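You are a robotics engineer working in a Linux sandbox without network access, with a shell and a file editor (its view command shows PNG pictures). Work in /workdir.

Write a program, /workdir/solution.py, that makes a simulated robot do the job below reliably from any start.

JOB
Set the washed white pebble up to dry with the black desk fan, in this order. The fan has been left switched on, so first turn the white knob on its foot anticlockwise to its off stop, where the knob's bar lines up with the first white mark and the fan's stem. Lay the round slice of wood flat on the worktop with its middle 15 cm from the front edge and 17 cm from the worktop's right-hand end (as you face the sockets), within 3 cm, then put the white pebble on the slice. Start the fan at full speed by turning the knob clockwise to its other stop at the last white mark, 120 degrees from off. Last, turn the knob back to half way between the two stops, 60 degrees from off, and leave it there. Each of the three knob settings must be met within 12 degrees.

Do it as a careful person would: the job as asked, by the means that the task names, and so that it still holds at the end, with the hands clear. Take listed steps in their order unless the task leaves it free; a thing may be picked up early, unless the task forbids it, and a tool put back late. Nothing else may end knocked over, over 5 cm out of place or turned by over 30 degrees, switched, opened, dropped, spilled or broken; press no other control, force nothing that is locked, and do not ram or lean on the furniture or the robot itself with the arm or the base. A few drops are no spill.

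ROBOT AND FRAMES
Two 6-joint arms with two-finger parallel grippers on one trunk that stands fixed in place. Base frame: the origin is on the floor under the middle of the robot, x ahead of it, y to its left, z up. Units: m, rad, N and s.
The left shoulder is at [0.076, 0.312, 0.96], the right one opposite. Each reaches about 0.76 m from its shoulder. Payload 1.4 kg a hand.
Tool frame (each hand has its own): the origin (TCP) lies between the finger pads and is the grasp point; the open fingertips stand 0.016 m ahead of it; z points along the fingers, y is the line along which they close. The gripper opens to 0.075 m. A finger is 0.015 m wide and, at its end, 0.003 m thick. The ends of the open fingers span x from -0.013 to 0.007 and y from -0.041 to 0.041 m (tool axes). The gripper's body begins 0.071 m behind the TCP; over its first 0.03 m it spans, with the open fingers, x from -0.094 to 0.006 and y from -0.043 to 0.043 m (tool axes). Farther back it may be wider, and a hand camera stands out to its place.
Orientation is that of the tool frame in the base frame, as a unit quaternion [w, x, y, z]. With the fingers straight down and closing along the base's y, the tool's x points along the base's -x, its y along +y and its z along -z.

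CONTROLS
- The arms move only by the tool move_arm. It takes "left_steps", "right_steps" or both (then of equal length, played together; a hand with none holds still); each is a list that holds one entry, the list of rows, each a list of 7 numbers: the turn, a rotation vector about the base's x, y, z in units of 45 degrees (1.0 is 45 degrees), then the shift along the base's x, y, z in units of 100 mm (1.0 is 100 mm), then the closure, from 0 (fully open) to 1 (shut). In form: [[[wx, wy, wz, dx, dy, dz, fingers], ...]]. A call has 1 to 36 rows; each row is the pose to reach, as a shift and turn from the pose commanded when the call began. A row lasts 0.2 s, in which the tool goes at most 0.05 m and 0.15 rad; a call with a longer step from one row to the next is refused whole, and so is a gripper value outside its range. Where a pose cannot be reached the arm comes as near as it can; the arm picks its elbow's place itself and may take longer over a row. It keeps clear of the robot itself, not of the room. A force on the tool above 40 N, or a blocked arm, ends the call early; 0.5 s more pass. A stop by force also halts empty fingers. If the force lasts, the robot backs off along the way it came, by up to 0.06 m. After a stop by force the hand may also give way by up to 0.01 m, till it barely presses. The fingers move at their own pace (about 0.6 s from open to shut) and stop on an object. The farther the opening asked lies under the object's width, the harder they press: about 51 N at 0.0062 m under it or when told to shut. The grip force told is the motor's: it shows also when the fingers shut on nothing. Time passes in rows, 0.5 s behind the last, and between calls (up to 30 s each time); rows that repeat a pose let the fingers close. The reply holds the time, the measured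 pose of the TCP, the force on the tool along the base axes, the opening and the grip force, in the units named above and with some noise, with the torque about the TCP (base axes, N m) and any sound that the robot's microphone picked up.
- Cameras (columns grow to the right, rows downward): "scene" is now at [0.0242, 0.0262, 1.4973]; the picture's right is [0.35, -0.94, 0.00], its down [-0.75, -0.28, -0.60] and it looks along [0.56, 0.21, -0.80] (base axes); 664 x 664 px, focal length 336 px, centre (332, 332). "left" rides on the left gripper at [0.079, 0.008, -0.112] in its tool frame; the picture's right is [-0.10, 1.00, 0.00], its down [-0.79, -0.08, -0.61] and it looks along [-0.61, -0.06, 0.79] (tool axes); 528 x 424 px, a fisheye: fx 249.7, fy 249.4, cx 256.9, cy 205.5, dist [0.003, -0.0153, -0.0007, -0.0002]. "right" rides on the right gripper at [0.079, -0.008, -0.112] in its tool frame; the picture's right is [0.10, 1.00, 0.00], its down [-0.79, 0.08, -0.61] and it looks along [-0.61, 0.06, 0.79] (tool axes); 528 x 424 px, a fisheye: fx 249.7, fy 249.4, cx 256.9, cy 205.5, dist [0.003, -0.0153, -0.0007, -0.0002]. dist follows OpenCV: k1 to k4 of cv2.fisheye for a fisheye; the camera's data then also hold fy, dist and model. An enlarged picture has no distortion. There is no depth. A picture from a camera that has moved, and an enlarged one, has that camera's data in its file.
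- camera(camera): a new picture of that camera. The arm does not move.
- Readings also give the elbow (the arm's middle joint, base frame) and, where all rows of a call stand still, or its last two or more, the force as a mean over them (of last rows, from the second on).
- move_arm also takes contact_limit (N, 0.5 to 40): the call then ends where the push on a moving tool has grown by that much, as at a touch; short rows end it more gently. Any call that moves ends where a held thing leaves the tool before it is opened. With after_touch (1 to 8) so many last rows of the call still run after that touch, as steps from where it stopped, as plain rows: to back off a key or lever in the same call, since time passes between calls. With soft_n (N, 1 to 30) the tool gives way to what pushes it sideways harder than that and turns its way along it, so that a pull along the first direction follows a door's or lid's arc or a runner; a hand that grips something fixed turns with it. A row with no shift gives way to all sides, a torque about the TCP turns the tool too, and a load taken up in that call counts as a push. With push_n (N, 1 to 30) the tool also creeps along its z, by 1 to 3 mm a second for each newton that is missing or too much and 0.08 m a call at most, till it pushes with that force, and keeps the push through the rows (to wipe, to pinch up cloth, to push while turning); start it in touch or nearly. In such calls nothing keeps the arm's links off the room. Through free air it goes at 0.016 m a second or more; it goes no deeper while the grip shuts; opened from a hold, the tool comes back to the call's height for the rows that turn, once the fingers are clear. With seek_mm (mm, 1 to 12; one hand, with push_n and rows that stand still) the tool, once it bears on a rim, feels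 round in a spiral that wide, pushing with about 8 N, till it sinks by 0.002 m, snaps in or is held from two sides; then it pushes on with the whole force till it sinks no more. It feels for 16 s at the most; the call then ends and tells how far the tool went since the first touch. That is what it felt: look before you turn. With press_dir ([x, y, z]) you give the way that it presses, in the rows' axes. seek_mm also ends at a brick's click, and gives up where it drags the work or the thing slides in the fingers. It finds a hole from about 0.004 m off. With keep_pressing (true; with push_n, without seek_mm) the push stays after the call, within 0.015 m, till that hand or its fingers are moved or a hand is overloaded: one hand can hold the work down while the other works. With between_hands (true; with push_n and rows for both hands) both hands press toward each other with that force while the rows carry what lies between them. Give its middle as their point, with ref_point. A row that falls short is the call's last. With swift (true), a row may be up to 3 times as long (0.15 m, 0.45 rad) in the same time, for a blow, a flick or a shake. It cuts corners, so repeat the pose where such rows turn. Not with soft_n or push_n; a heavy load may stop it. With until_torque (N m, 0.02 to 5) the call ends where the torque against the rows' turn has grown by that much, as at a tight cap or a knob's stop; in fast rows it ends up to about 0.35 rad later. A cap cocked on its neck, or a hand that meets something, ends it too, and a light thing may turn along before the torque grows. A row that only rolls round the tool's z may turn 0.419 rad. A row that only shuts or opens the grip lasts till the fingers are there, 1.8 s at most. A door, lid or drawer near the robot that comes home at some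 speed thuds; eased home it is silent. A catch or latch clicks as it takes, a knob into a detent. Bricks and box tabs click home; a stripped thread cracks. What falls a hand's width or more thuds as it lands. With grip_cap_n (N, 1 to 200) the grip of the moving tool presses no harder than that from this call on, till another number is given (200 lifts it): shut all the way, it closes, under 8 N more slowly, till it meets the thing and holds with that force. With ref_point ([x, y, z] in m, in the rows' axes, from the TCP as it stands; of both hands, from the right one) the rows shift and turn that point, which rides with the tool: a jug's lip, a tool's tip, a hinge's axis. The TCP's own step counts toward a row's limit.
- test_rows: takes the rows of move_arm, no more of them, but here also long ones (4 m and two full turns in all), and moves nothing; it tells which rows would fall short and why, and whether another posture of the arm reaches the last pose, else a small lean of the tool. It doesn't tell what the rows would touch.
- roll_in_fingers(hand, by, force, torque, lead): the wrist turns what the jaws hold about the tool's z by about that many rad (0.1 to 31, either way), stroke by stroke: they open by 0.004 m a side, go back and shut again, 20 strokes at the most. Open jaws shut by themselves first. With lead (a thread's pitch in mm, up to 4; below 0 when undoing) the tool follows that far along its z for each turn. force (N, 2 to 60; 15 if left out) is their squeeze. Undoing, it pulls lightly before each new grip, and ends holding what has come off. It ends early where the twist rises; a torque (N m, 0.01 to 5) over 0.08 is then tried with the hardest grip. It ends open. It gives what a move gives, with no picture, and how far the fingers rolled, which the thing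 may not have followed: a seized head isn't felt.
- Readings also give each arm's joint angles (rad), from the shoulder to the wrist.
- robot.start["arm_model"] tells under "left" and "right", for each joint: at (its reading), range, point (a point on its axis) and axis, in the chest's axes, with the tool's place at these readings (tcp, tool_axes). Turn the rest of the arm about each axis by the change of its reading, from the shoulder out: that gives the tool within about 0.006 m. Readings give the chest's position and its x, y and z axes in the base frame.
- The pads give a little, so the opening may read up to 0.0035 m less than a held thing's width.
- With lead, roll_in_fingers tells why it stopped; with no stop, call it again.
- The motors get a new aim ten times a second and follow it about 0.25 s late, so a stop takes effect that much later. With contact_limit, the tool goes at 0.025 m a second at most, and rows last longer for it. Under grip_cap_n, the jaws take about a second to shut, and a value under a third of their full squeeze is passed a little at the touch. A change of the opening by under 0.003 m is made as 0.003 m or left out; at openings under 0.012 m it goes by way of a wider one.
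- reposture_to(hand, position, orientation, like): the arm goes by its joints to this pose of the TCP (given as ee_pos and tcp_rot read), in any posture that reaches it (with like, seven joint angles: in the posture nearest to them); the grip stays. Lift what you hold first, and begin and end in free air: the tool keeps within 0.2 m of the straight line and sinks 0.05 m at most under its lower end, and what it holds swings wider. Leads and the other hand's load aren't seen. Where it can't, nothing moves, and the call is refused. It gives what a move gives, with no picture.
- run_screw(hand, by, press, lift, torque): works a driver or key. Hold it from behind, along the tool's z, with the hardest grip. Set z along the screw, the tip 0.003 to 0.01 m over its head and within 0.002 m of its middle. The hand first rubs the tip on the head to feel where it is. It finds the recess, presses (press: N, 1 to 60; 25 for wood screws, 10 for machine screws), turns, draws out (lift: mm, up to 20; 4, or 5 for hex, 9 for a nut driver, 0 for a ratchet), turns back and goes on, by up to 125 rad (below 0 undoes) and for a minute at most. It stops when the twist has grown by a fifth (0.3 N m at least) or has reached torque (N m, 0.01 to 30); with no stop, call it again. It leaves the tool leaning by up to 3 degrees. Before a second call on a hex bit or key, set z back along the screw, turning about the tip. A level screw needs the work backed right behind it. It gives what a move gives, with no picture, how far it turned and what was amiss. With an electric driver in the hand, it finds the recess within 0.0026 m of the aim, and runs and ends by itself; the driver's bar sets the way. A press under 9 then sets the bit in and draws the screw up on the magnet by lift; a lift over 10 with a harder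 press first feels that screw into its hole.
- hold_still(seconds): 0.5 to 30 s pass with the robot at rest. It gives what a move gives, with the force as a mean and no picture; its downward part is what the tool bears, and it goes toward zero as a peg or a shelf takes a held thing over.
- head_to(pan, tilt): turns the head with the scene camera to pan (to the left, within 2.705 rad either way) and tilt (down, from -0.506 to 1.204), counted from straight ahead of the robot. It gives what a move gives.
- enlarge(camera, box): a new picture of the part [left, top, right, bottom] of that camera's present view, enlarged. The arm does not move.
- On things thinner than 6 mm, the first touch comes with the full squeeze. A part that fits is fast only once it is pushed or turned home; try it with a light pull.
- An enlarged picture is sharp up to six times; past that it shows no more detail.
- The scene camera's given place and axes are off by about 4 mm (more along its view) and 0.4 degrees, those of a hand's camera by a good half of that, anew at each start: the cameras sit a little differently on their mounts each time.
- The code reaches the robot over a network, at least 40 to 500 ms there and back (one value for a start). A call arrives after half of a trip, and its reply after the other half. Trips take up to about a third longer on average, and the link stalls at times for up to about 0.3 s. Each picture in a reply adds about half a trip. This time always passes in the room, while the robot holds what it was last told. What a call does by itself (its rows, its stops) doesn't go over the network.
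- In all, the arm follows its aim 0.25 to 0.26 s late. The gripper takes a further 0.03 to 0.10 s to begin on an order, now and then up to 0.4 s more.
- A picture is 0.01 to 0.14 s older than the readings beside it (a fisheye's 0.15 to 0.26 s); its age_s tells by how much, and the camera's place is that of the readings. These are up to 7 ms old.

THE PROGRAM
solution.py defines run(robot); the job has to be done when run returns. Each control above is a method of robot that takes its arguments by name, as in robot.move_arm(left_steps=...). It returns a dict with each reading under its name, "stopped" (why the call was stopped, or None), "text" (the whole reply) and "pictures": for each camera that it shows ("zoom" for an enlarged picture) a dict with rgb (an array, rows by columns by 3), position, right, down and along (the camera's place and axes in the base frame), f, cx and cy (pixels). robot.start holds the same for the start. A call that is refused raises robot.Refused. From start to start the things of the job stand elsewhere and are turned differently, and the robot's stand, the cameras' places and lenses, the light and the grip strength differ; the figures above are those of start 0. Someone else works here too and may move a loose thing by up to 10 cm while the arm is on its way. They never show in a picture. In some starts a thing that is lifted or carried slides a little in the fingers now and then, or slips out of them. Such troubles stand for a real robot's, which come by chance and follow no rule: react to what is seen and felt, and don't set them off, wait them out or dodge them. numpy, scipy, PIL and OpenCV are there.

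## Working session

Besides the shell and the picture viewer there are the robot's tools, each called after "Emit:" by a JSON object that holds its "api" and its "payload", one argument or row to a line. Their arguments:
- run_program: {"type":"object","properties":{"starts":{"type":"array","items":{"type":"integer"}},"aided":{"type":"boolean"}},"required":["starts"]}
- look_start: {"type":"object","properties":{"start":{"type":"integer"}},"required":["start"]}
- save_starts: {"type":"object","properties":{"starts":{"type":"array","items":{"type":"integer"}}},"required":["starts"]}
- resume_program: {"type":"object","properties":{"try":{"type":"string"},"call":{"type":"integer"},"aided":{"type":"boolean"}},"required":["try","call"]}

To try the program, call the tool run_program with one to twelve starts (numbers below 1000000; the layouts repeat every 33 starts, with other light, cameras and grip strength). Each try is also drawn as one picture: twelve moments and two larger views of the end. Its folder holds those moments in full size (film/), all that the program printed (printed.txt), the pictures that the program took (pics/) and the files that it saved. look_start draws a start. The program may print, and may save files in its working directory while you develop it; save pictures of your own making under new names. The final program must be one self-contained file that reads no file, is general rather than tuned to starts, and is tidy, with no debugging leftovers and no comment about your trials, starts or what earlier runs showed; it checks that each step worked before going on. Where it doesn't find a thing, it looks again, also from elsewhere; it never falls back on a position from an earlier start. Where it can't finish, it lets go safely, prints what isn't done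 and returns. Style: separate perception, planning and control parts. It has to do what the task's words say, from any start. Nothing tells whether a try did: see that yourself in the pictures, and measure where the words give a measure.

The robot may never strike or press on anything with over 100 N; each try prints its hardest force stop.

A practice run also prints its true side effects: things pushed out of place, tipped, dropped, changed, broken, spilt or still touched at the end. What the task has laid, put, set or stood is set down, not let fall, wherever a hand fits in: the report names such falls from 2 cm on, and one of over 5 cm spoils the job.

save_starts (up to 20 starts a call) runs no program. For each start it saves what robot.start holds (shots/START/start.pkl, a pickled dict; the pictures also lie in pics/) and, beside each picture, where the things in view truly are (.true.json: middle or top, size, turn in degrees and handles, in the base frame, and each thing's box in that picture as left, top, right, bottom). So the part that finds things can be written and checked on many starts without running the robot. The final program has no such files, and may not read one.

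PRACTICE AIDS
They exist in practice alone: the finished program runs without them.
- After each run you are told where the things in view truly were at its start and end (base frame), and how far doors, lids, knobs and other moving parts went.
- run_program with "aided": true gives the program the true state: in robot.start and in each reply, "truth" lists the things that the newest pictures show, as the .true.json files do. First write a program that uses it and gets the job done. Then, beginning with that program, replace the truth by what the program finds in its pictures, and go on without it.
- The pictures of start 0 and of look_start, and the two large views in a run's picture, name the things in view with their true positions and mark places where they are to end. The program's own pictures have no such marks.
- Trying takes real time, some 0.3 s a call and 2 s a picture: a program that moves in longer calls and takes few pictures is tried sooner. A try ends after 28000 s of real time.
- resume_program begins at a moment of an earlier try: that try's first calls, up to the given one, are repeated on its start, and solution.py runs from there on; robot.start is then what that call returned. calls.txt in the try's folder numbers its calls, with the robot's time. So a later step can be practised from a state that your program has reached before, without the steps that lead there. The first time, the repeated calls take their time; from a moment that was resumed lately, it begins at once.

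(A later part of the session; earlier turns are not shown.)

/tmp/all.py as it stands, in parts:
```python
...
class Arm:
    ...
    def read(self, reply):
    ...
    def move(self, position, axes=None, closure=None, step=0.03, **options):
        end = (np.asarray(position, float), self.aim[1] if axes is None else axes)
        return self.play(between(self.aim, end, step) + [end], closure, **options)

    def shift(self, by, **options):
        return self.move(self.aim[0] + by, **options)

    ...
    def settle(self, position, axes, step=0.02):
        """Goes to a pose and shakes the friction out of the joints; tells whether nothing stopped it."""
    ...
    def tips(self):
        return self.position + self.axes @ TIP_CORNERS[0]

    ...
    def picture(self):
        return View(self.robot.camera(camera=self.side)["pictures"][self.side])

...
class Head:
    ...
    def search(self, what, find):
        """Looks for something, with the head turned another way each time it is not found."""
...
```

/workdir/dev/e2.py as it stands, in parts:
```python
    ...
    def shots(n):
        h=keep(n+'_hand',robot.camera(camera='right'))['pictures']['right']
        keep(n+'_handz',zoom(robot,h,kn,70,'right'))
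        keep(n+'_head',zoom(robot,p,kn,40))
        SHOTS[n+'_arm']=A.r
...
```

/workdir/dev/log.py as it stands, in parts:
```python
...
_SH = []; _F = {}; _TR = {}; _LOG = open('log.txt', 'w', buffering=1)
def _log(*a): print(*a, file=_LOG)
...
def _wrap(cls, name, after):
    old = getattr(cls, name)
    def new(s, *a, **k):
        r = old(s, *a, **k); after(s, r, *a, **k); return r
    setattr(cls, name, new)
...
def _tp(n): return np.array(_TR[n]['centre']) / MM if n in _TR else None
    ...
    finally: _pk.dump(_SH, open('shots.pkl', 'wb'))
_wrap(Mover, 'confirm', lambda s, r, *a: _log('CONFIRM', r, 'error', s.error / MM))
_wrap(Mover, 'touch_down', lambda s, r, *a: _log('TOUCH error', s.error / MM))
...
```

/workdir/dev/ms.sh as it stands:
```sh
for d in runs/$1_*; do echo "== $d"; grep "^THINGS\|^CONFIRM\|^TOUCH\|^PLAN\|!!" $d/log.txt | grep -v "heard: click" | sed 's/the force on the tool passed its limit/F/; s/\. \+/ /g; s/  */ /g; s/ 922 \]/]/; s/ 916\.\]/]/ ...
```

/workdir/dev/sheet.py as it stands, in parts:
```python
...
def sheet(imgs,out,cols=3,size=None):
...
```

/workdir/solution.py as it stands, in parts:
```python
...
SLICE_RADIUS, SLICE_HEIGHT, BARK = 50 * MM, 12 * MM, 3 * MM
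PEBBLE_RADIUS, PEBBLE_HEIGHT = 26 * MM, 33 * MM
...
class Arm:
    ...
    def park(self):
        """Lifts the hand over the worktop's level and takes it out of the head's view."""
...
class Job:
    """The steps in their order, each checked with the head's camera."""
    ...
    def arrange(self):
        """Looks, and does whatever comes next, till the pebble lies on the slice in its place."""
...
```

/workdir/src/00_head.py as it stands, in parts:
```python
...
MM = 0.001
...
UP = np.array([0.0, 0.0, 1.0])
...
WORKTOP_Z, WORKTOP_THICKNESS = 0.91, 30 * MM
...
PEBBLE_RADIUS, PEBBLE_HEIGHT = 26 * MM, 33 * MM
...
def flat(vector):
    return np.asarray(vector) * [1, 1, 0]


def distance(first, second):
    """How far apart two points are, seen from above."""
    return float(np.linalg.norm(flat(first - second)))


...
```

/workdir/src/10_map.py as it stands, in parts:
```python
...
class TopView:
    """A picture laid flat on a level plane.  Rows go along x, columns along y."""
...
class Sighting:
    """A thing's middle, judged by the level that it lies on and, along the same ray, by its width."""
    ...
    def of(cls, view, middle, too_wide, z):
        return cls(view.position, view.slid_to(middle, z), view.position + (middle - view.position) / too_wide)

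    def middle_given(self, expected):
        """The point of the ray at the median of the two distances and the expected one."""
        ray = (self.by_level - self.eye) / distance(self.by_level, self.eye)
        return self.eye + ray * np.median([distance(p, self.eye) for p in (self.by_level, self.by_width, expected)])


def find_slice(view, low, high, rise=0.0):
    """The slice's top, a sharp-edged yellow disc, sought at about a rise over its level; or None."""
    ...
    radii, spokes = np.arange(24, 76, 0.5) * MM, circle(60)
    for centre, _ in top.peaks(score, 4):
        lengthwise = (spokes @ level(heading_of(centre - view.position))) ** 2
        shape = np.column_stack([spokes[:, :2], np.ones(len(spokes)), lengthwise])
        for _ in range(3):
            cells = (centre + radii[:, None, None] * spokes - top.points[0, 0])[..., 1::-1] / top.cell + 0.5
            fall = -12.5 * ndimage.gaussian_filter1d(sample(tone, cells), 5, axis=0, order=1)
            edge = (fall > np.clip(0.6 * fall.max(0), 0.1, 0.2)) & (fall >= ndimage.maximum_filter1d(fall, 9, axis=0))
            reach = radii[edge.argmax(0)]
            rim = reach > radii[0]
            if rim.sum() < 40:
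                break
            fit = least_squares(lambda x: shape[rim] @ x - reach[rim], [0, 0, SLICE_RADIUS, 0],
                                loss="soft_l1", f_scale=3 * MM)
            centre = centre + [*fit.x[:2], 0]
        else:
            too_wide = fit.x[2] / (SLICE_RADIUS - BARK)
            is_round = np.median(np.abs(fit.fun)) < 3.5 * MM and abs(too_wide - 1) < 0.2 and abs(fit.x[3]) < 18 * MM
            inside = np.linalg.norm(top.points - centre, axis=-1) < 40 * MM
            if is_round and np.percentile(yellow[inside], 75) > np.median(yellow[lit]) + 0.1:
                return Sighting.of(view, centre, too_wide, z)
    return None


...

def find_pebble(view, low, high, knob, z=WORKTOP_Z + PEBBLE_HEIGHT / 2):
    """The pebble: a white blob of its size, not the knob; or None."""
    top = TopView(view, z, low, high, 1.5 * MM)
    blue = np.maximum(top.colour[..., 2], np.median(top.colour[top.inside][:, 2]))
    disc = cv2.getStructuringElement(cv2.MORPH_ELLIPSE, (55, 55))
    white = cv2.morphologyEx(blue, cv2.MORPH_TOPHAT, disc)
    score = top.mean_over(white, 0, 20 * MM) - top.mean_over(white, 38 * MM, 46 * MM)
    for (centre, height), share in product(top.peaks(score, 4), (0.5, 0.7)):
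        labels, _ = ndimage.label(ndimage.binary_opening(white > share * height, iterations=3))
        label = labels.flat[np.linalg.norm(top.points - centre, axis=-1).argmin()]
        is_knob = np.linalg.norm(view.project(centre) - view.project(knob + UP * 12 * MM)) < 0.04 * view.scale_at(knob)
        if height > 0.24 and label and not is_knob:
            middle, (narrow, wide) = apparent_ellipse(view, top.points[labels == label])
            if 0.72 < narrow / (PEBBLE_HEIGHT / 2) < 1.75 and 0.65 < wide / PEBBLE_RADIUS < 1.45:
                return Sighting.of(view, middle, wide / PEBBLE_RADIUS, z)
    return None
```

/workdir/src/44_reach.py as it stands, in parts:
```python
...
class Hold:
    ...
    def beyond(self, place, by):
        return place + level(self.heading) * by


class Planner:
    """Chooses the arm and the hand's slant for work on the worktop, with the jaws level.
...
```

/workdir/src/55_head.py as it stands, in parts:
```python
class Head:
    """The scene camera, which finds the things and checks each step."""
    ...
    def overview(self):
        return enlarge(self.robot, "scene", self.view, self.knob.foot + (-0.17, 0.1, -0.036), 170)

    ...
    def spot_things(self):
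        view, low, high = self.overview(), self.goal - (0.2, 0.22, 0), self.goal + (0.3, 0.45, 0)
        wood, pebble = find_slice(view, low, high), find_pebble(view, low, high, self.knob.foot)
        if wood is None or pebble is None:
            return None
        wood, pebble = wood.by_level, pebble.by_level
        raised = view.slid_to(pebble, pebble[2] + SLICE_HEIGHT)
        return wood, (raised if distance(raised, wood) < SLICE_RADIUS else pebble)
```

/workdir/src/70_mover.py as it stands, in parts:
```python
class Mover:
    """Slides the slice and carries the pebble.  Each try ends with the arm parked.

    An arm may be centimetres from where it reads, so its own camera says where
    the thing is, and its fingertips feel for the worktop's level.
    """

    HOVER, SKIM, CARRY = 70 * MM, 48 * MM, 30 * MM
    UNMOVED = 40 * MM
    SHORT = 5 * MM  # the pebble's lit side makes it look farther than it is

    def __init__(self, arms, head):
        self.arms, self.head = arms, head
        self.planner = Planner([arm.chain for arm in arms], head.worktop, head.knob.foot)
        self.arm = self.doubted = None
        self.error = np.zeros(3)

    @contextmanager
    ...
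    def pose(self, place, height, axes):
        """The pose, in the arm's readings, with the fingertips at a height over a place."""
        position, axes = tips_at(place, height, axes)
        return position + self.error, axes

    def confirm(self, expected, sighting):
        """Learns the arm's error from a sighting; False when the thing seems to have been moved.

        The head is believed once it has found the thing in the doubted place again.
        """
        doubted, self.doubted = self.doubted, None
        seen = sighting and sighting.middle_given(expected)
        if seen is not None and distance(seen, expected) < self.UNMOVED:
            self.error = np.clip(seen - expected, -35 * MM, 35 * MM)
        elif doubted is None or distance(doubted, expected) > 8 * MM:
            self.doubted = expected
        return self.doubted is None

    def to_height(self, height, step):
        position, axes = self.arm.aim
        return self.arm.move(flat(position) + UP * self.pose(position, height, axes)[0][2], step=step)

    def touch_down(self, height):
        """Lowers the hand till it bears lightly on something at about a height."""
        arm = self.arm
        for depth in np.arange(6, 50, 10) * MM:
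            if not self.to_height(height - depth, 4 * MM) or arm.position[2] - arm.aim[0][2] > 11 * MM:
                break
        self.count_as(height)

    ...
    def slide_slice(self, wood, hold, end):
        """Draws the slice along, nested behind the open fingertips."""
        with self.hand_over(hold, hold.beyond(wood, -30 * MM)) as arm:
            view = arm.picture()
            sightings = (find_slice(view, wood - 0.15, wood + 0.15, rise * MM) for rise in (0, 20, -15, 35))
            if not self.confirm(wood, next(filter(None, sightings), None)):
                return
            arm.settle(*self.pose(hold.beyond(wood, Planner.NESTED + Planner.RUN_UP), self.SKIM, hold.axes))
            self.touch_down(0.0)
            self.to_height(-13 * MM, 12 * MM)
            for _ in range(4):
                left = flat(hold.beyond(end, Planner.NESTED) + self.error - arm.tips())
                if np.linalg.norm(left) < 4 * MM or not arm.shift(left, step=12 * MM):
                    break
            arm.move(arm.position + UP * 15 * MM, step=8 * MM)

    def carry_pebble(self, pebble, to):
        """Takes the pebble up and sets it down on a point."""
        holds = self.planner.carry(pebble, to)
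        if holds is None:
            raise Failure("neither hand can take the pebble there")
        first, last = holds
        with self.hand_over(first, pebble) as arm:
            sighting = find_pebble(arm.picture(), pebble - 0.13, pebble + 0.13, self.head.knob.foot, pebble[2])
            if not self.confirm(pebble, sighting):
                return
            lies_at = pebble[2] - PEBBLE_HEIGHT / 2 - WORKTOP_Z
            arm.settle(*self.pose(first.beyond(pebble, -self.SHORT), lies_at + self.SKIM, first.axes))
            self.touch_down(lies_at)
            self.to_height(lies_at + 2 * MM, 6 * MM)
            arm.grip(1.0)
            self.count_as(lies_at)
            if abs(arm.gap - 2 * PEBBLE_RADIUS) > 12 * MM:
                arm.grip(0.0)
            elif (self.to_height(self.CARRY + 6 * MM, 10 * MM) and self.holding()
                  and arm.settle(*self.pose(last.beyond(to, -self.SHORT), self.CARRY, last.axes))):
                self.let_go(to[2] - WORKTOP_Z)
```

View /workdir/view/a.jpg

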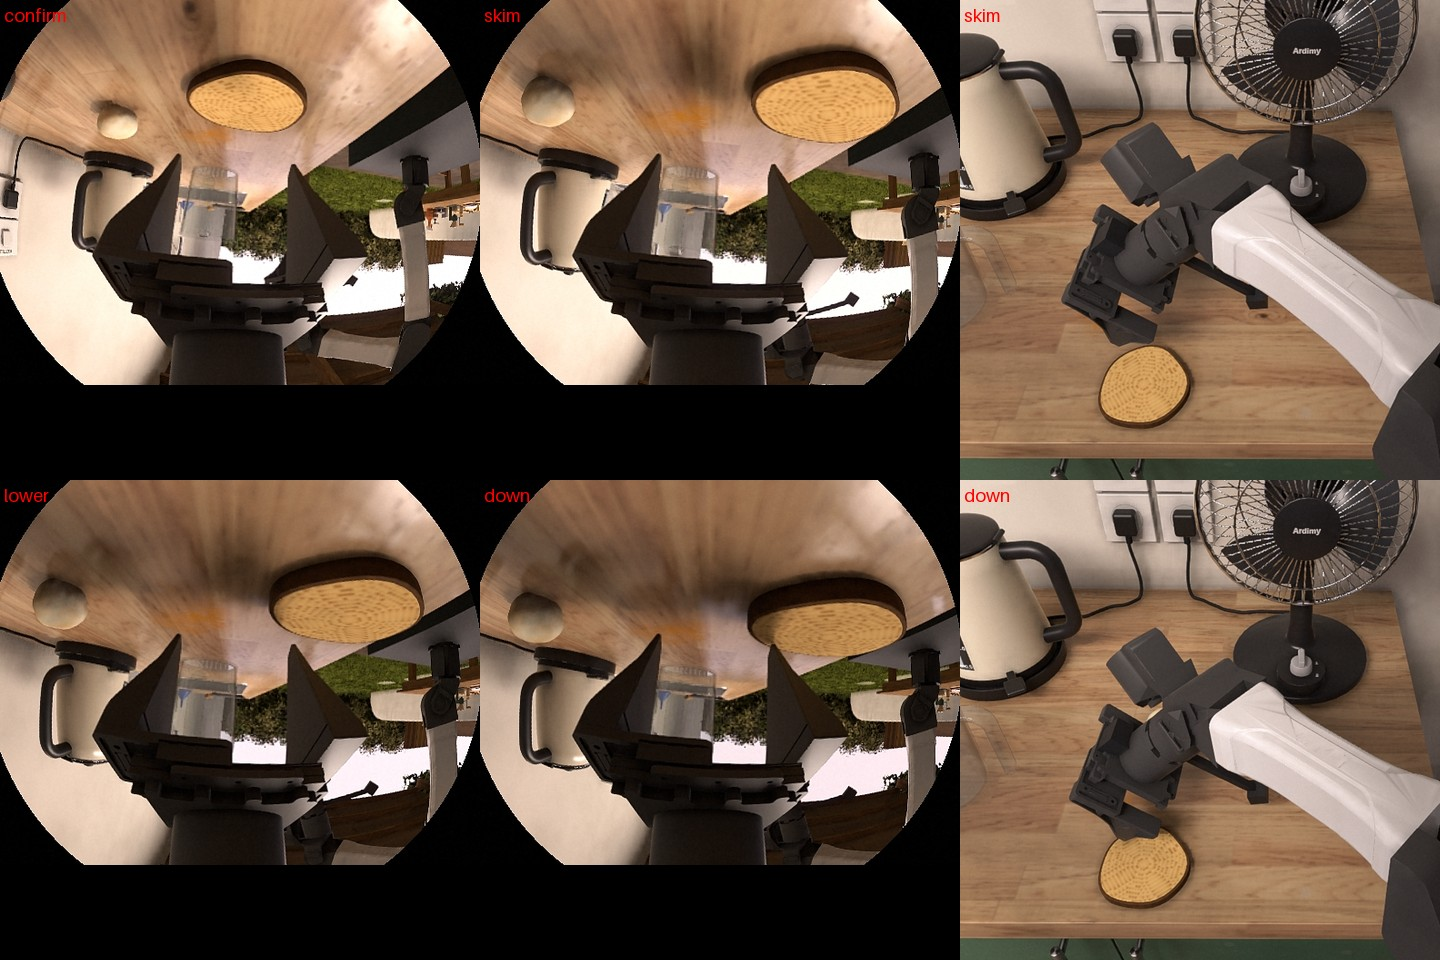

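```bash
cd /workdir; for d in runs/019_* runs/02[0-5]_*; do python - $d <<'EOF'
import sys,re,numpy as np
d=sys.argv[1]; L=open(d+'/log.txt').read().split('\n')
num=lambda s:np.array([float(x) for x in re.findall(r'-?\d+\.?\d*',s)])
out=[];last=None;lastplan=None
for l in L:
    if l.startswith('PLAN'): lastplan=l; out.append('\n   '+l[5:40])
    if l.startswith(('SEE','THINGS')) and 'None]' not in l and ' true [' in l:
        t=num(l.split(' true ')[1])
        if len(t)==6:
            if last is not None:
                a,b=np.linalg.norm(t[:2]-last[:2]),np.linalg.norm(t[3:5]-last[3:5])
                if a>5: out.append('S->%s'%t[:2])
                if b>5: out.append('P->%s'%t[3:5])
            last=t
    if l.startswith('CONFIRM'): out.append('C'+l[8])
s=' '.join(out)
flag=False
for part in s.split('\n')[1:]:
    m=re.search(r'to \[([^\]]*)\]',part); e=re.findall(r'S->\[([^\]]*)\]',part)
    if 'CF' in part or re.search(r'->\[.*C[TF]',part) or (m and e and np.linalg.norm(num(m[1])[:2]-num(e[-1]))>25) or ('draw' in part and 'P->' in part) or ('carry' in part and 'S->' in part): flag=True
if flag and '024' not in d: print(d,s)
EOF
done
```

```text
runs/019_start19 
   draw r h72 p46 to [357.9 142.1] S->[394. 105.] 
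   draw r h96 p42 to [447.9 -82.9] 
   draw r h96 p42 to [447.9 -82.9] 
   draw r h96 p42 to [447.9 -82.9] 
   draw r h96 p42 to [447.9 -82.9] 
   draw r h96 p42 to [447.9 -82.9] 
   draw r h96 p42 to [447.9 -82.9] 
   draw r h96 p42 to [447.9 -82.9] 
   draw r h96 p42 to [447.9 -82.9] 
   draw r h96 p42 to [447.9 -82.9] 
   draw r h96 p42 to [447.9 -82.9] 
   draw r h96 p42 to [447.9 -82.9] 
   draw r h96 p42 to [447.9 -82.9] 
   draw r h96 p42 to [447.9 -82.9]
runs/020_start5 
   draw l h24 p37 to [352.2 149. ] S->[406. 181.] 
   draw l h60 p37 to [382.2 104. ] S->[381. 104.] 
   draw r h108 p42 to [442.2 -31. ] S->[443. -41.] 
   carry l h-14 p37 -> l h-42 p37 P->[443. -39.]
runs/021_start19 
   draw r h72 p46 to [357.9 142.1] CF 
   draw r h72 p46 to [357.9 142.1] CT S->[348. 112.] 
   draw r h108 p37 to [447.9 -82.9] CF 
   draw r h108 p37 to [447.9 -82.9] CT S->[430. -66.] 
   draw r h108 p37 to [447.9 -82.9] CT S->[426. -82.] 
   draw r h108 p37 to [ 447.9 -127.9] CT S->[ 438. -129.] 
   draw r h-48 p37 to [417.9 -37.9] CT S->[419. -39.] 
   draw r h108 p37 to [447.9 -82.9] CT S->[409. -58.] 
   draw l h-108 p42 to [417.9 -37.9] CT S->[414. -27.] 
   draw r h108 p37 to [447.9 -82.9] CT S->[433. -83.] 
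   carry l h-24 p37 -> l h-46 p37 CT P->[434. -84.]
runs/021_start6 
   draw r h60 p46 to [ 496. -132.] CF 
   draw r h60 p46 to [ 496. -132.] CT S->[ 496. -124.] 
   carry l h-21 p46 -> l h-44 p46 CT P->[ 494. -127.]
runs/025_start31 
   draw r h84 p46 to [448.9 -25.5] lee CT S->[360. -13.] 
   draw r h108 p37 to [418.9 -70.5] le CT S->[414. -70.] 
   draw l h-108 p42 to [448.9 -25.5] l CT S->[443. -36.] 
   carry l h-14 p37 -> l h-41 p37 [446 CT P->[445. -44.]
```

```bash
cd /workdir; python - <<'EOF'
from dev.sub import sub
f='src/70_mover.py'
sub(f,'''    UNMOVED = 40 * MM
''','''    MOST_ERROR, UNMOVED = 40 * MM, 16 * MM
''')
sub(f,'''    def confirm(self, expected, sighting):
        """Learns the arm's error from a sighting; False when the thing seems to have been moved.

        The head is believed once it has found the thing in the doubted place again.
        """
        doubted, self.doubted = self.doubted, None
        seen = sighting and sighting.middle_given(expected)
        if seen is not None and distance(seen, expected) < self.UNMOVED:
            self.error = np.clip(seen - expected, -35 * MM, 35 * MM)
        elif doubted is None or distance(doubted, expected) > 8 * MM:
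            self.doubted = expected
        return self.doubted is None
''','''    def line_up(self, thing, sight, place, height):
        """Brings the fingertips over a place by a thing; False when the thing seems to have been moved.

        A look from above tells the arm's error, and a last look that the thing is still
        there.  The head is believed once it has found the thing in a doubted place again.
        """
        believed = self.doubted is not None and distance(self.doubted, thing) < 8 * MM
        self.doubted = thing
        seen = self.seen_near(thing, sight, self.MOST_ERROR)
        if seen is not None:
            self.error = np.clip(seen - thing, -35 * MM, 35 * MM)
        elif not believed:
            return False
        self.arm.settle(*self.pose(place, height, self.arm.aim[1]))
        if not believed and self.seen_near(thing + self.error, sight, self.UNMOVED) is None:
            return False
        self.doubted = None
        return True

    def seen_near(self, expected, sight, reach):
        """Where the hand camera sees a thing, if that is within reach of the expected place."""
        sighting = sight(self.arm.picture(), expected)
        seen = sighting and sighting.middle_given(expected)
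        return seen if seen is not None and distance(seen, expected) < reach else None

    def sight_slice(self, view, near):
        sightings = (find_slice(view, near - 0.15, near + 0.15, near[2] + rise * MM) for rise in (0, 20, -15, 35))
        return next(filter(None, sightings), None)

    def sight_pebble(self, view, near):
        return find_pebble(view, near - 0.13, near + 0.13, self.head.knob.foot, near[2])
''')
sub(f,'''            view = arm.picture()
            sightings = (find_slice(view, wood - 0.15, wood + 0.15, rise * MM) for rise in (0, 20, -15, 35))
            if not self.confirm(wood, next(filter(None, sightings), None)):
                return
            arm.settle(*self.pose(hold.beyond(wood, Planner.NESTED + Planner.RUN_UP), self.SKIM, hold.axes))
            self.touch_down(0.0)
            self.to_height(-13 * MM, 12 * MM)
            for _ in range(4):
                left = flat(hold.beyond(end, Planner.NESTED) + self.error - arm.tips())
                if np.linalg.norm(left) < 4 * MM or not arm.shift(left, step=12 * MM):
                    break
            arm.move(arm.position + UP * 15 * MM, step=8 * MM)
''','''            if not self.line_up(wood, self.sight_slice, hold.beyond(wood, Planner.NESTED + Planner.RUN_UP), self.SKIM):
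                return
            self.touch_down(0.0)
            self.to_height(-13 * MM, 12 * MM)
            legs = int(np.ceil(distance(wood, end) / self.LEG))
            for stop in np.linspace(wood, end, legs + 1):
                if not self.drag_to(hold.beyond(stop, Planner.NESTED)):
                    break
            arm.move(arm.position + UP * 15 * MM, step=8 * MM)

    def drag_to(self, place):
        """Drags the fingertips along the worktop; tells whether nothing stopped them."""
        for _ in range(4):
            left = flat(place + self.error - self.arm.tips())
            if np.linalg.norm(left) < 4 * MM:
                break
            if not self.arm.shift(left, step=12 * MM):
                return False
        return True
''')
sub(f,'''            sighting = find_pebble(arm.picture(), pebble - 0.13, pebble + 0.13, self.head.knob.foot, pebble[2])
            if not self.confirm(pebble, sighting):
                return
            lies_at = pebble[2] - PEBBLE_HEIGHT / 2 - WORKTOP_Z
            arm.settle(*self.pose(first.beyond(pebble, -self.SHORT), lies_at + self.SKIM, first.axes))
''','''            lies_at = pebble[2] - PEBBLE_HEIGHT / 2 - WORKTOP_Z
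            if not self.line_up(pebble, self.sight_pebble, first.beyond(pebble, -self.SHORT), lies_at + self.SKIM):
                return
''')
sub(f,'''    SHORT = 5''','''    LEG = 50 * MM
    SHORT = 5''')
EOF
grep -n "rise" src/10_map.py
```

```text
124:def find_slice(view, low, high, rise=0.0):
125:    """The slice's top, a sharp-edged yellow disc, sought at about a rise over its level; or None."""
127:    top = TopView(view, z + rise, low, high, 1.5 * MM)
```

```bash
cd /workdir; python - <<'EOF'
from dev.sub import sub
f='src/10_map.py'
sub(f,'''def find_slice(view, low, high, rise=0.0):
    """The slice's top, a sharp-edged yellow disc, sought at about a rise over its level; or None."""
    z = WORKTOP_Z + SLICE_HEIGHT
    top = TopView(view, z + rise, low, high, 1.5 * MM)
''','''def find_slice(view, near, reach, rise=0.0):
    """The slice's top, a sharp-edged yellow disc, sought round a point and a rise over its level; or None."""
    top = TopView(view, near[2] + rise, near - reach, near + reach, 1.5 * MM)
''')
sub(f,'''            reach = radii[edge.argmax(0)]
            rim = reach > radii[0]
''','''            extent = radii[edge.argmax(0)]
            rim = extent > radii[0]
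''')
sub(f,'shape[rim] @ x - reach[rim]','shape[rim] @ x - extent[rim]')
sub(f,'return Sighting.of(view, centre, too_wide, z)','return Sighting.of(view, centre, too_wide, near[2])')
sub(f,'''def find_pebble(view, low, high, knob, z=WORKTOP_Z + PEBBLE_HEIGHT / 2):
    """The pebble: a white blob of its size, not the knob; or None."""
    top = TopView(view, z, low, high, 1.5 * MM)
''','''def find_pebble(view, near, reach, knob):
    """The pebble, a white blob of its size that is not the knob, sought round a point; or None."""
    top = TopView(view, near[2], near - reach, near + reach, 1.5 * MM)
''')
sub(f,'wide / PEBBLE_RADIUS, z)','wide / PEBBLE_RADIUS, near[2])')
sub('src/55_head.py','''        view, low, high = self.overview(), self.goal - (0.2, 0.22, 0), self.goal + (0.3, 0.45, 0)
        wood, pebble = find_slice(view, low, high), find_pebble(view, low, high, self.knob.foot)
''','''        view, middle, reach = self.overview(), self.goal + (0.05, 0.115, 0), np.array([0.25, 0.335, 0])
        wood = find_slice(view, middle + UP * SLICE_HEIGHT, reach)
        pebble = find_pebble(view, middle + UP * PEBBLE_HEIGHT / 2, reach, self.knob.foot)
''')
f='src/70_mover.py'
sub(f,'''        sightings = (find_slice(view, near - 0.15, near + 0.15, near[2] + rise * MM) for rise in (0, 20, -15, 35))
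        return next(filter(None, sightings), None)
''','''        return next(filter(None, (find_slice(view, near, 0.15, rise * MM) for rise in (0, 20, -15, 35))), None)
''')
sub(f,'find_pebble(view, near - 0.13, near + 0.13, self.head.knob.foot, near[2])','find_pebble(view, near, 0.13, self.head.knob.foot)')
sub('dev/log.py',"_wrap(Mover, 'confirm', lambda s, r, *a: _log('CONFIRM', r, 'error', s.error / MM))","""_wrap(Mover, 'line_up', lambda s, r, *a: _log('CONFIRM', r, 'error', s.error / MM))
_wrap(Mover, 'seen_near', lambda s, r, e, *a: _log('NEAR', r if r is None else (r - e) / MM))
def _dg(s, r, place):
    s.arm.picture(); _SH[-1].update(tcp=s.arm.position, axes=s.arm.axes, drag=True); _log('DRAG', r, (s.arm.tips() - place - s.error) / MM, 'true', _tp('wood plaque'))
_wrap(Mover, 'drag_to', _dg)""")
sub('dev/ms.sh','^CONFIRM','^NEAR\\|^CONFIRM')
EOF
cat > dev/e11.py <<'EOF'

def _do(self):
    self.left.park(); self.right.park(); self.head = Head(self.robot); self.arrange()
Job.do = _do
EOF
cat src/*.py dev/e11.py dev/log.py > solution.py; python -c "import solution"
```

```text
(no output)
```

Emit:
{"api": "run_program", "payload": {
  "starts": [31,24,30,19,6],
  "aided": true
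}}

```text
start 31: the program ran to its end; ended at 124 s after 62 calls; force stops 0; side effects: none; picture: runs/028_start31/film.png
truly, at the start (base frame, m): desk fan speed dial middle [0.663, -0.03, 0.957], turned to 85.0 degrees (shut 0.0, open 120.0); wood plaque middle [0.427, 0.114, 0.916], turned 32.0 degrees; spot before the fan top [0.448, -0.03, 0.91], turned 0.0 degrees; white quartz pebble middle [0.571, 0.158, 0.926], turned -114.0 degrees; measuring jug middle [0.478, 0.41, 0.982], turned -90.0 degrees; kettle switch middle [0.621, 0.373, 0.948], turned to 0.0 degrees (shut 0.0, open 14.0)
truly, at the end (base frame, m): desk fan speed dial middle [0.663, -0.03, 0.957], turned to 85.0 degrees (shut 0.0, open 120.0); wood plaque middle [0.442, -0.033, 0.916], turned 28.0 degrees; spot before the fan top [0.448, -0.03, 0.91], turned 0.0 degrees; white quartz pebble middle [0.442, -0.04, 0.938], turned -140.0 degrees; measuring jug middle [0.478, 0.41, 0.982], turned -90.0 degrees; kettle switch middle [0.621, 0.373, 0.948], turned to 0.0 degrees (shut 0.0, open 14.0); desk fan vanes middle [0.691, -0.03, 1.175], turned to 55.8 degrees (shut 0.0, open 180.0); desk fan middle [0.733, -0.03, 1.109], turned -90.0 degrees
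truly, parts that move: desk fan speed dial turns from 0 (shut) to 120 (open) degrees: 85 at the start, 85 to 85 on the way, 85 at the end; kettle switch turns from 0 (shut) to 14 (open) degrees: 0 at the start, 0 to 0 on the way, 0 at the end; desk fan vanes turns from 0 (shut) to 180 (open) degrees: 55.8 at the start, 55.8 to 55.8 on the way, 55.8 at the end; kettle lid turns from 0 (shut) to 82 (open) degrees: -0 at the start, -0 to -0 on the way, -0 at the end; right cupboard door turns from 0 (shut) to 94 (open) degrees: 0 at the start, 0 to 0 on the way, 0 at the end; fan socket switch turns from -7 (shut) to 7 (open) degrees: 7 at the start, 7 to 7 on the way, 7 at the end
Done: the pebble lies on the slice before the fan, which runs at half speed.

start 24: the program ran to its end; ended at 99 s after 55 calls; force stops 0; side effects: none; picture: runs/028_start24/film.png
truly, at the start (base frame, m): desk fan speed dial middle [0.663, -0.08, 0.957], turned to 85.0 degrees (shut 0.0, open 120.0); wood plaque middle [0.404, 0.073, 0.916], turned 6.0 degrees; spot before the fan top [0.448, -0.08, 0.91], turned 0.0 degrees; white quartz pebble middle [0.545, 0.084, 0.926], turned -67.0 degrees; measuring jug middle [0.478, 0.36, 0.982], turned -90.0 degrees; kettle switch middle [0.621, 0.323, 0.948], turned to 0.0 degrees (shut 0.0, open 14.0)
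truly, at the end (base frame, m): desk fan speed dial middle [0.663, -0.08, 0.957], turned to 85.0 degrees (shut 0.0, open 120.0); wood plaque middle [0.446, -0.077, 0.916], turned 10.0 degrees; spot before the fan top [0.448, -0.08, 0.91], turned 0.0 degrees; white quartz pebble middle [0.451, -0.067, 0.938], turned -90.0 degrees; measuring jug middle [0.478, 0.36, 0.982], turned -90.0 degrees; desk fan vanes middle [0.691, -0.08, 1.175], turned to 55.8 degrees (shut 0.0, open 180.0); kettle switch middle [0.621, 0.323, 0.948], turned to 0.0 degrees (shut 0.0, open 14.0); desk fan middle [0.733, -0.08, 1.109], turned -90.0 degrees
truly, parts that move: desk fan speed dial turns from 0 (shut) to 120 (open) degrees: 85 at the start, 85 to 85 on the way, 85 at the end; kettle switch turns from 0 (shut) to 14 (open) degrees: 0 at the start, 0 to 0 on the way, 0 at the end; desk fan vanes turns from 0 (shut) to 180 (open) degrees: 55.8 at the start, 55.8 to 55.8 on the way, 55.8 at the end; kettle lid turns from 0 (shut) to 82 (open) degrees: -0 at the start, -0 to -0 on the way, -0 at the end; right cupboard door turns from 0 (shut) to 94 (open) degrees: 0 at the start, 0 to 0 on the way, 0 at the end; fan socket switch turns from -7 (shut) to 7 (open) degrees: 7 at the start, 7 to 7 on the way, 7 at the end
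Done: the pebble lies on the slice before the fan, which runs at half speed.

start 30: the program ran to its end; ended at 216 s after 107 calls; force stops 0; side effects: none; picture: runs/028_start30/film.png
truly, at the start (base frame, m): desk fan speed dial middle [0.663, -0.08, 0.957], turned to 85.0 degrees (shut 0.0, open 120.0); wood plaque middle [0.42, 0.186, 0.916], turned 36.0 degrees; spot before the fan top [0.448, -0.08, 0.91], turned 0.0 degrees; white quartz pebble middle [0.537, 0.159, 0.926], turned -66.0 degrees; measuring jug middle [0.478, 0.36, 0.982], turned -90.0 degrees; kettle switch middle [0.621, 0.323, 0.948], turned to 0.0 degrees (shut 0.0, open 14.0)
truly, at the end (base frame, m): desk fan speed dial middle [0.663, -0.08, 0.957], turned to 85.0 degrees (shut 0.0, open 120.0); wood plaque middle [0.445, -0.071, 0.916], turned 50.0 degrees; spot before the fan top [0.448, -0.08, 0.91], turned 0.0 degrees; white quartz pebble middle [0.451, -0.062, 0.938], turned -114.0 degrees; measuring jug middle [0.478, 0.36, 0.982], turned -90.0 degrees; desk fan vanes middle [0.691, -0.08, 1.175], turned to 55.8 degrees (shut 0.0, open 180.0); kettle switch middle [0.621, 0.323, 0.948], turned to 0.0 degrees (shut 0.0, open 14.0); desk fan middle [0.733, -0.08, 1.109], turned -90.0 degrees
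truly, parts that move: desk fan speed dial turns from 0 (shut) to 120 (open) degrees: 85 at the start, 85 to 85 on the way, 85 at the end; kettle switch turns from 0 (shut) to 14 (open) degrees: 0 at the start, 0 to 0 on the way, 0 at the end; desk fan vanes turns from 0 (shut) to 180 (open) degrees: 55.8 at the start, 55.8 to 55.8 on the way, 55.8 at the end; kettle lid turns from 0 (shut) to 82 (open) degrees: -0 at the start, -0 to -0 on the way, -0 at the end; left cupboard door turns from 0 (shut) to 94 (open) degrees: 0 at the start, 0 to 0 on the way, 0 at the end; right cupboard door turns from 0 (shut) to 94 (open) degrees: 0 at the start, 0 to 0 on the way, 0 at the end; kettle socket switch turns from -7 (shut) to 7 (open) degrees: 7 at the start, 7 to 7 on the way, 7 at the end
Done: the pebble lies on the slice before the fan, which runs at half speed.

start 19: the program ran to its end; ended at 186 s after 88 calls; force stops 0; side effects: none; picture: runs/028_start19/film.png
truly, at the start (base frame, m): desk fan speed dial middle [0.663, -0.08, 0.957], turned to 85.0 degrees (shut 0.0, open 120.0); wood plaque middle [0.35, 0.187, 0.916], turned -172.0 degrees; spot before the fan top [0.448, -0.08, 0.91], turned 0.0 degrees; white quartz pebble middle [0.543, 0.086, 0.926], turned 31.0 degrees; measuring jug middle [0.478, 0.36, 0.982], turned -90.0 degrees; kettle switch middle [0.621, 0.323, 0.948], turned to 0.0 degrees (shut 0.0, open 14.0)
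truly, at the end (base frame, m): desk fan speed dial middle [0.663, -0.08, 0.957], turned to 85.0 degrees (shut 0.0, open 120.0); wood plaque middle [0.445, -0.081, 0.916], turned -164.0 degrees; spot before the fan top [0.448, -0.08, 0.91], turned 0.0 degrees; white quartz pebble middle [0.447, -0.083, 0.938], turned 10.0 degrees; measuring jug middle [0.478, 0.36, 0.982], turned -90.0 degrees; desk fan vanes middle [0.691, -0.08, 1.175], turned to 55.8 degrees (shut 0.0, open 180.0); desk fan middle [0.733, -0.08, 1.109], turned -90.0 degrees; kettle switch middle [0.621, 0.323, 0.948], turned to 0.0 degrees (shut 0.0, open 14.0)
truly, parts that move: desk fan speed dial turns from 0 (shut) to 120 (open) degrees: 85 at the start, 85 to 85 on the way, 85 at the end; kettle switch turns from 0 (shut) to 14 (open) degrees: 0 at the start, 0 to 0 on the way, 0 at the end; desk fan vanes turns from 0 (shut) to 180 (open) degrees: 55.8 at the start, 55.8 to 55.8 on the way, 55.8 at the end; kettle lid turns from 0 (shut) to 82 (open) degrees: -0 at the start, -0 to -0 on the way, -0 at the end; left cupboard door turns from 0 (shut) to 94 (open) degrees: 0 at the start, 0 to 0 on the way, 0 at the end; right cupboard door turns from 0 (shut) to 94 (open) degrees: 0 at the start, 0 to 0 on the way, 0 at the end; fan socket switch turns from -7 (shut) to 7 (open) degrees: 7 at the start, 7 to 7 on the way, 7 at the end
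Done: the pebble lies on the slice before the fan, which runs at half speed.

start 6: the program ran to its end; ended at 106 s after 56 calls; force stops 0; side effects: none; picture: runs/028_start6/film.png
truly, at the start (base frame, m): desk fan speed dial middle [0.713, -0.13, 0.957], turned to 85.0 degrees (shut 0.0, open 120.0); wood plaque middle [0.517, 0.036, 0.916], turned -103.0 degrees; spot before the fan top [0.498, -0.13, 0.91], turned 0.0 degrees; white quartz pebble middle [0.624, 0.083, 0.926], turned -77.0 degrees; measuring jug middle [0.528, 0.31, 0.982], turned -90.0 degrees; kettle switch middle [0.671, 0.273, 0.948], turned to 0.0 degrees (shut 0.0, open 14.0); left cupboard door middle [0.397, 0.311, 0.51], turned to 0.0 degrees (shut 0.0, open 94.0); right cupboard door middle [0.397, -0.082, 0.51], turned to 0.0 degrees (shut 0.0, open 94.0)
truly, at the end (base frame, m): desk fan speed dial middle [0.713, -0.13, 0.957], turned to 85.0 degrees (shut 0.0, open 120.0); wood plaque middle [0.495, -0.122, 0.916], turned -98.0 degrees; spot before the fan top [0.498, -0.13, 0.91], turned 0.0 degrees; white quartz pebble middle [0.494, -0.126, 0.938], turned -100.0 degrees; measuring jug middle [0.528, 0.31, 0.982], turned -90.0 degrees; desk fan vanes middle [0.741, -0.13, 1.175], turned to 55.8 degrees (shut 0.0, open 180.0); desk fan middle [0.783, -0.13, 1.109], turned -90.0 degrees
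truly, parts that move: desk fan speed dial turns from 0 (shut) to 120 (open) degrees: 85 at the start, 85 to 85 on the way, 85 at the end; kettle switch turns from 0 (shut) to 14 (open) degrees: 0 at the start, 0 to 0 on the way, 0 at the end; left cupboard door turns from 0 (shut) to 94 (open) degrees: 0 at the start, 0 to 0 on the way, 0 at the end; right cupboard door turns from 0 (shut) to 94 (open) degrees: 0 at the start, 0 to 0 on the way, 0 at the end; desk fan vanes turns from 0 (shut) to 180 (open) degrees: 55.8 at the start, 55.8 to 55.8 on the way, 55.8 at the end; kettle lid turns from 0 (shut) to 82 (open) degrees: -0 at the start, -0 to -0 on the way, -0 at the end; fan socket switch turns from -7 (shut) to 7 (open) degrees: 7 at the start, 7 to 7 on the way, 7 at the end
Done: the pebble lies on the slice before the fan, which runs at half speed.
```

```bash
cd /workdir; sh dev/ms.sh 028; python - <<'EOF'
import pickle,glob
from dev.sheet import sheet
out=[]
for d in sorted(glob.glob('runs/028*')):
    S=pickle.load(open(d+'/shots.pkl','rb')); ids=[i for i,p in enumerate(S) if p.get('drag')]
    out+=[(d[-2:]+':%d'%i,S[i]['rgb'][:260,60:460]) for i in ids[::2]]
print(len(out)); sheet(out[:24],'view/a.jpg',cols=6,size=300)
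EOF
```

```text
== runs/028_start19
THINGS [352.1 183.6] [545 85.5 926.5] goal [448 -83 910.] true [350 187] [543 86 926.]
PLAN draw r h60 p46 to [358 52.] leeway 0.0
NEAR [-13.8 33.6 22.7]
NEAR [1.7 8.1 0.1]
CONFIRM True error [-13.8 33.6 22.7]
TOUCH error [-13.8 33.6 24.7]
THINGS [355.3 59.1] [545.1 85.5 926.5] goal [448 -83 910.] true [353 62] [543 86 926.]
PLAN draw r h108 p37 to [448 -83.] leeway 0.0
NEAR [-4.3 16.9 12.1]
NEAR [-6.1 3.4 0 ]
CONFIRM True error [-4.3 16.9 12.1]
TOUCH error [-4.3 16.9 13.5]
THINGS [447.7 -83] [545.1 85.5 926.5] goal [448 -83 910.] true [445 -81] [543 86 926.]
PLAN carry l h-24 p37 -> l h-45 p37 [447.7 -83 ]
NEAR [-0.7 -3.2 2.4]
NEAR [-0.4 -0.7 1 ]
CONFIRM True error [-0.7 -3.2 2.4]
TOUCH error [-0.7 -3.2 3.6]
TOUCH error [-0.7 -3.2 11.2]
THINGS [447.7 -83] [448.4 -81.7 938.5] goal [448 -83 910.] true [445 -81] [447 -83 938.]
== runs/028_start24
THINGS [402.3 74] [543 87.7 926.5] goal [444.7 -74.7] true [404 73] [545 84 926.]
PLAN draw r h96 p37 to [444.7 -74.7] leeway 0.0
NEAR [0.7 6.7 8.1]
NEAR [-3.4 -4.4 -9.3]
CONFIRM True error [0.7 6.7 8.1]
TOUCH error [0.7 6.7 9.6]
THINGS [443.8 -74] [543 87.8 926.5] goal [444.7 -74.7] true [446 -77] [545 84 926.]
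PLAN carry l h-24 p37 -> l h-44 p37 [443.8 -74 ]
NEAR [ 9.1 -12 7.9]
NEAR [-1.8 -1.5 -0.2]
CONFIRM True error [ 9.1 -12 7.9]
TOUCH error [ 9.1 -12 11.3]
TOUCH error [ 9.1 -12 16 ]
THINGS [444.3 -74.1] [449.4 -62.4 938.5] goal [444.7 -74.7] true [446 -77] [451 -67 938.]
== runs/028_start30
THINGS [413.9 178.6] [531.2 155 926.5] goal [439.2 -85.5] true [420 186] [537 159 926.]
PLAN draw l h-24 p42 to [349.2 184.5] leeway 0.0
NEAR [ 5.5 -1.5 9.8]
NEAR [-0.9 3.9 -5.6]
CONFIRM True error [ 5.5 -1.5 9.8]
TOUCH error [ 5.5 -1.5 8.5]
THINGS [342.8 183.3] [531.2 155 926.5] goal [439.2 -85.5] true [349 191] [537 159 926.]
PLAN draw r h60 p46 to [349.2 49.5] leeway 0.0
NEAR [ 0.9 29.3 18.2]
NEAR [ 0.6 -0.8 -5.6]
CONFIRM True error [ 0.9 29.3 18.2]
TOUCH error [ 0.9 29.3 18.2]
THINGS [347.6 58.4] [531.1 154.9 926.5] goal [439.2 -85.5] true [353 65] [537 159 926.]
PLAN draw r h108 p37 to [439.2 -85.5] leeway 0.0
NEAR [ 4.5 21.7 11.2]
NEAR [-3.3 -1.5 -5.7]
CONFIRM True error [ 4.5 21.7 11.2]
TOUCH error [ 4.5 21.7 10.4]
THINGS [439 -76.2] [531.2 155 926.5] goal [439.2 -85.5] true [445 -70] [537 159 926.]
PLAN carry l h3 p37 -> l h-45 p37 [439 -76.2]
NEAR [14.6 -0.9 0 ]
NEAR [ 0.1 -0.5 0.2]
CONFIRM True error [14.6 -0.9 0 ]
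TOUCH error [14.6 -0.9 7.5]
TOUCH error [14.6 -0.9 9.7]
THINGS [439.4 -76.6] [444.6 -66.5 938.5] goal [439.2 -85.5] true [445 -71] [451 -62 938.]
== runs/028_start31
THINGS [431.5 119.5] [577.8 166.6 926.5] goal [448.9 -25.5] true [427 114] [571 158 926.]
PLAN draw r h84 p46 to [448.9 -25.5] leeway 0.0
NEAR [-11 2.7 5.6]
NEAR None
CONFIRM False error [-11 2.7 5.6]
THINGS [416.2 27.9] [577.7 166.5 926.5] goal [448.9 -25.5] true [412 23] [571 158 926.]
PLAN draw r h108 p37 to [448.9 -25.5] leeway 0.0
NEAR [-11 -0.6 2.9]
NEAR [-2 -3.7 -4.9]
CONFIRM True error [-11 -0.6 2.9]
TOUCH error [-11 -0.6 7.1]
THINGS [445.8 -27.5] [577.9 166.6 926.5] goal [448.9 -25.5] true [442 -32] [571 158 926.]
PLAN carry l h-14 p37 -> l h-40 p37 [445.8 -27.5]
NEAR [-2.9 -8.5 -2.6]
NEAR [ 1.6 -2 0 ]
CONFIRM True error [-2.9 -8.5 -2.6]
TOUCH error [-2.9 -8.5 -2 ]
TOUCH error [-2.9 -8.5 4 ]
THINGS [445.7 -27.3] [444.6 -32.2 938.5] goal [448.9 -25.5] true [442 -33] [442 -40 938.]
== runs/028_start6
THINGS [519 35.7] [629.7 85.6 926.5] goal [ 496 -132 910.] true [517 36] [624 83 926.]
PLAN draw r h60 p46 to [ 496 -132.] leeway 0.0
NEAR [-3.6 13.3 11.8]
NEAR [2.7 0.2 0 ]
CONFIRM True error [-3.6 13.3 11.8]
TOUCH error [-3.6 13.3 13.1]
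THINGS [ 496.5 -122.2] [629.5 85.4 926.5] goal [ 496 -132 910.] true [ 495 -122] [624 83 926.]
PLAN carry l h-21 p46 -> l h-44 p46 [ 496.5 -122.2]
NEAR [-1.4 -8.6 0 ]
NEAR [1.2 0.1 0 ]
CONFIRM True error [-1.4 -8.6 0 ]
TOUCH error [-1.4 -8.6 6.2]
TOUCH error [-1.4 -8.6 13.3]
THINGS [ 496.7 -122.4] [ 495.8 -124.8 938.5] goal [ 496 -132 910.] true [ 495 -122] [ 494 -126 938.]
19
```

View /workdir/view/a.jpg

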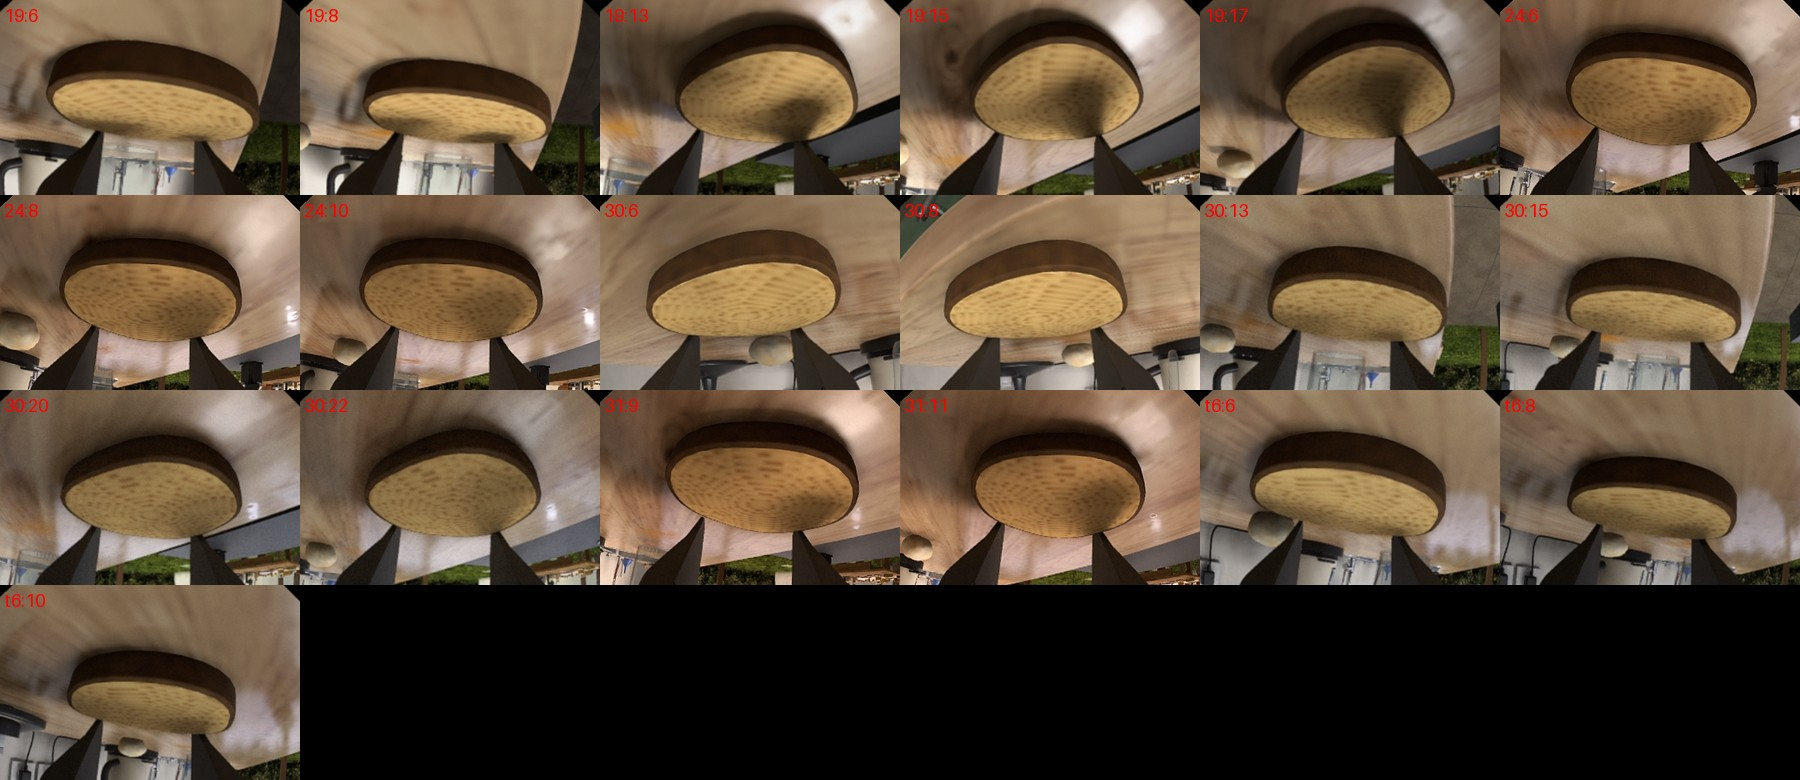

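```bash
cd /workdir; sed -n '10,20p' runs/024_start24/calls.txt; cat > solution.py <<'EOF'
import numpy as np
def run(robot):
    def snap():
        r=robot.camera(camera='right')
        print([t['centre'] for t in r['truth'] if t['name']=='wood plaque'])
    snap()
    for k in range(3):
        r=robot.move_arm(right_steps=[[[0,0,0,0,0,-0.16*j/3,0] for j in (1,2,3,3)]])
        print(r['right_ee_pos']); snap()
EOF
```

```text
10 18.3 s move_arm
11 21.4 s move_arm
12 21.5 s camera
13 25.4 s move_arm
14 29.0 s move_arm
15 30.4 s move_arm
16 31.5 s move_arm
17 35.3 s move_arm
18 36.5 s move_arm
19 38.1 s move_arm
20 39.8 s move_arm
```

Emit:
{"api": "resume_program", "payload": {
  "try": "runs/024_start24",
  "call": 13,
  "aided": true
}}

```text
start 24: the program ran to its end; ended at 30 s after 7 calls; force stops 0; side effects: none; picture: runs/029_start24/film.png
truly, at the start (base frame, m): desk fan speed dial middle [0.663, -0.08, 0.957], turned to 85.0 degrees (shut 0.0, open 120.0); wood plaque middle [0.404, 0.073, 0.916], turned 6.0 degrees; spot before the fan top [0.448, -0.08, 0.91], turned 0.0 degrees; white quartz pebble middle [0.545, 0.084, 0.926], turned -67.0 degrees; measuring jug middle [0.478, 0.36, 0.982], turned -90.0 degrees; kettle switch middle [0.621, 0.323, 0.948], turned to 0.0 degrees (shut 0.0, open 14.0)
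truly, at the end (base frame, m): desk fan speed dial middle [0.663, -0.08, 0.957], turned to 85.0 degrees (shut 0.0, open 120.0); wood plaque middle [0.371, 0.005, 0.916], turned 7.0 degrees; spot before the fan top [0.448, -0.08, 0.91], turned 0.0 degrees; white quartz pebble middle [0.545, 0.084, 0.926], turned -67.0 degrees; measuring jug middle [0.478, 0.36, 0.982], turned -90.0 degrees; kettle switch middle [0.621, 0.323, 0.948], turned to 0.0 degrees (shut 0.0, open 14.0); kettle middle [0.718, 0.347, 1.024], turned -90.0 degrees; desk fan middle [0.733, -0.08, 1.109], turned -90.0 degrees; kettle base middle [0.718, 0.378, 0.921], turned -90.0 degrees; desk fan vanes middle [0.691, -0.08, 1.175], turned to 55.8 degrees (shut 0.0, open 180.0); kettle lid middle [0.719, 0.375, 1.125], turned to -0.0 degrees (shut 0.0, open 82.0)
truly, parts that move: desk fan speed dial turns from 0 (shut) to 120 (open) degrees: 85 at the start, 85 to 85 on the way, 85 at the end; kettle switch turns from 0 (shut) to 14 (open) degrees: 0 at the start, 0 to 0 on the way, 0 at the end; desk fan vanes turns from 0 (shut) to 180 (open) degrees: 55.8 at the start, 55.8 to 55.8 on the way, 55.8 at the end; kettle lid turns from 0 (shut) to 82 (open) degrees: -0 at the start, -0 to -0 on the way, -0 at the end
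[[0.371, 0.005, 0.916]]
[0.3975, 0.1326, 0.9581]
[[0.371, 0.005, 0.916]]
[0.3962, 0.1314, 0.9403]
[[0.371, 0.005, 0.916]]
[0.3966, 0.1312, 0.9362]
[[0.371, 0.005, 0.916]]
```

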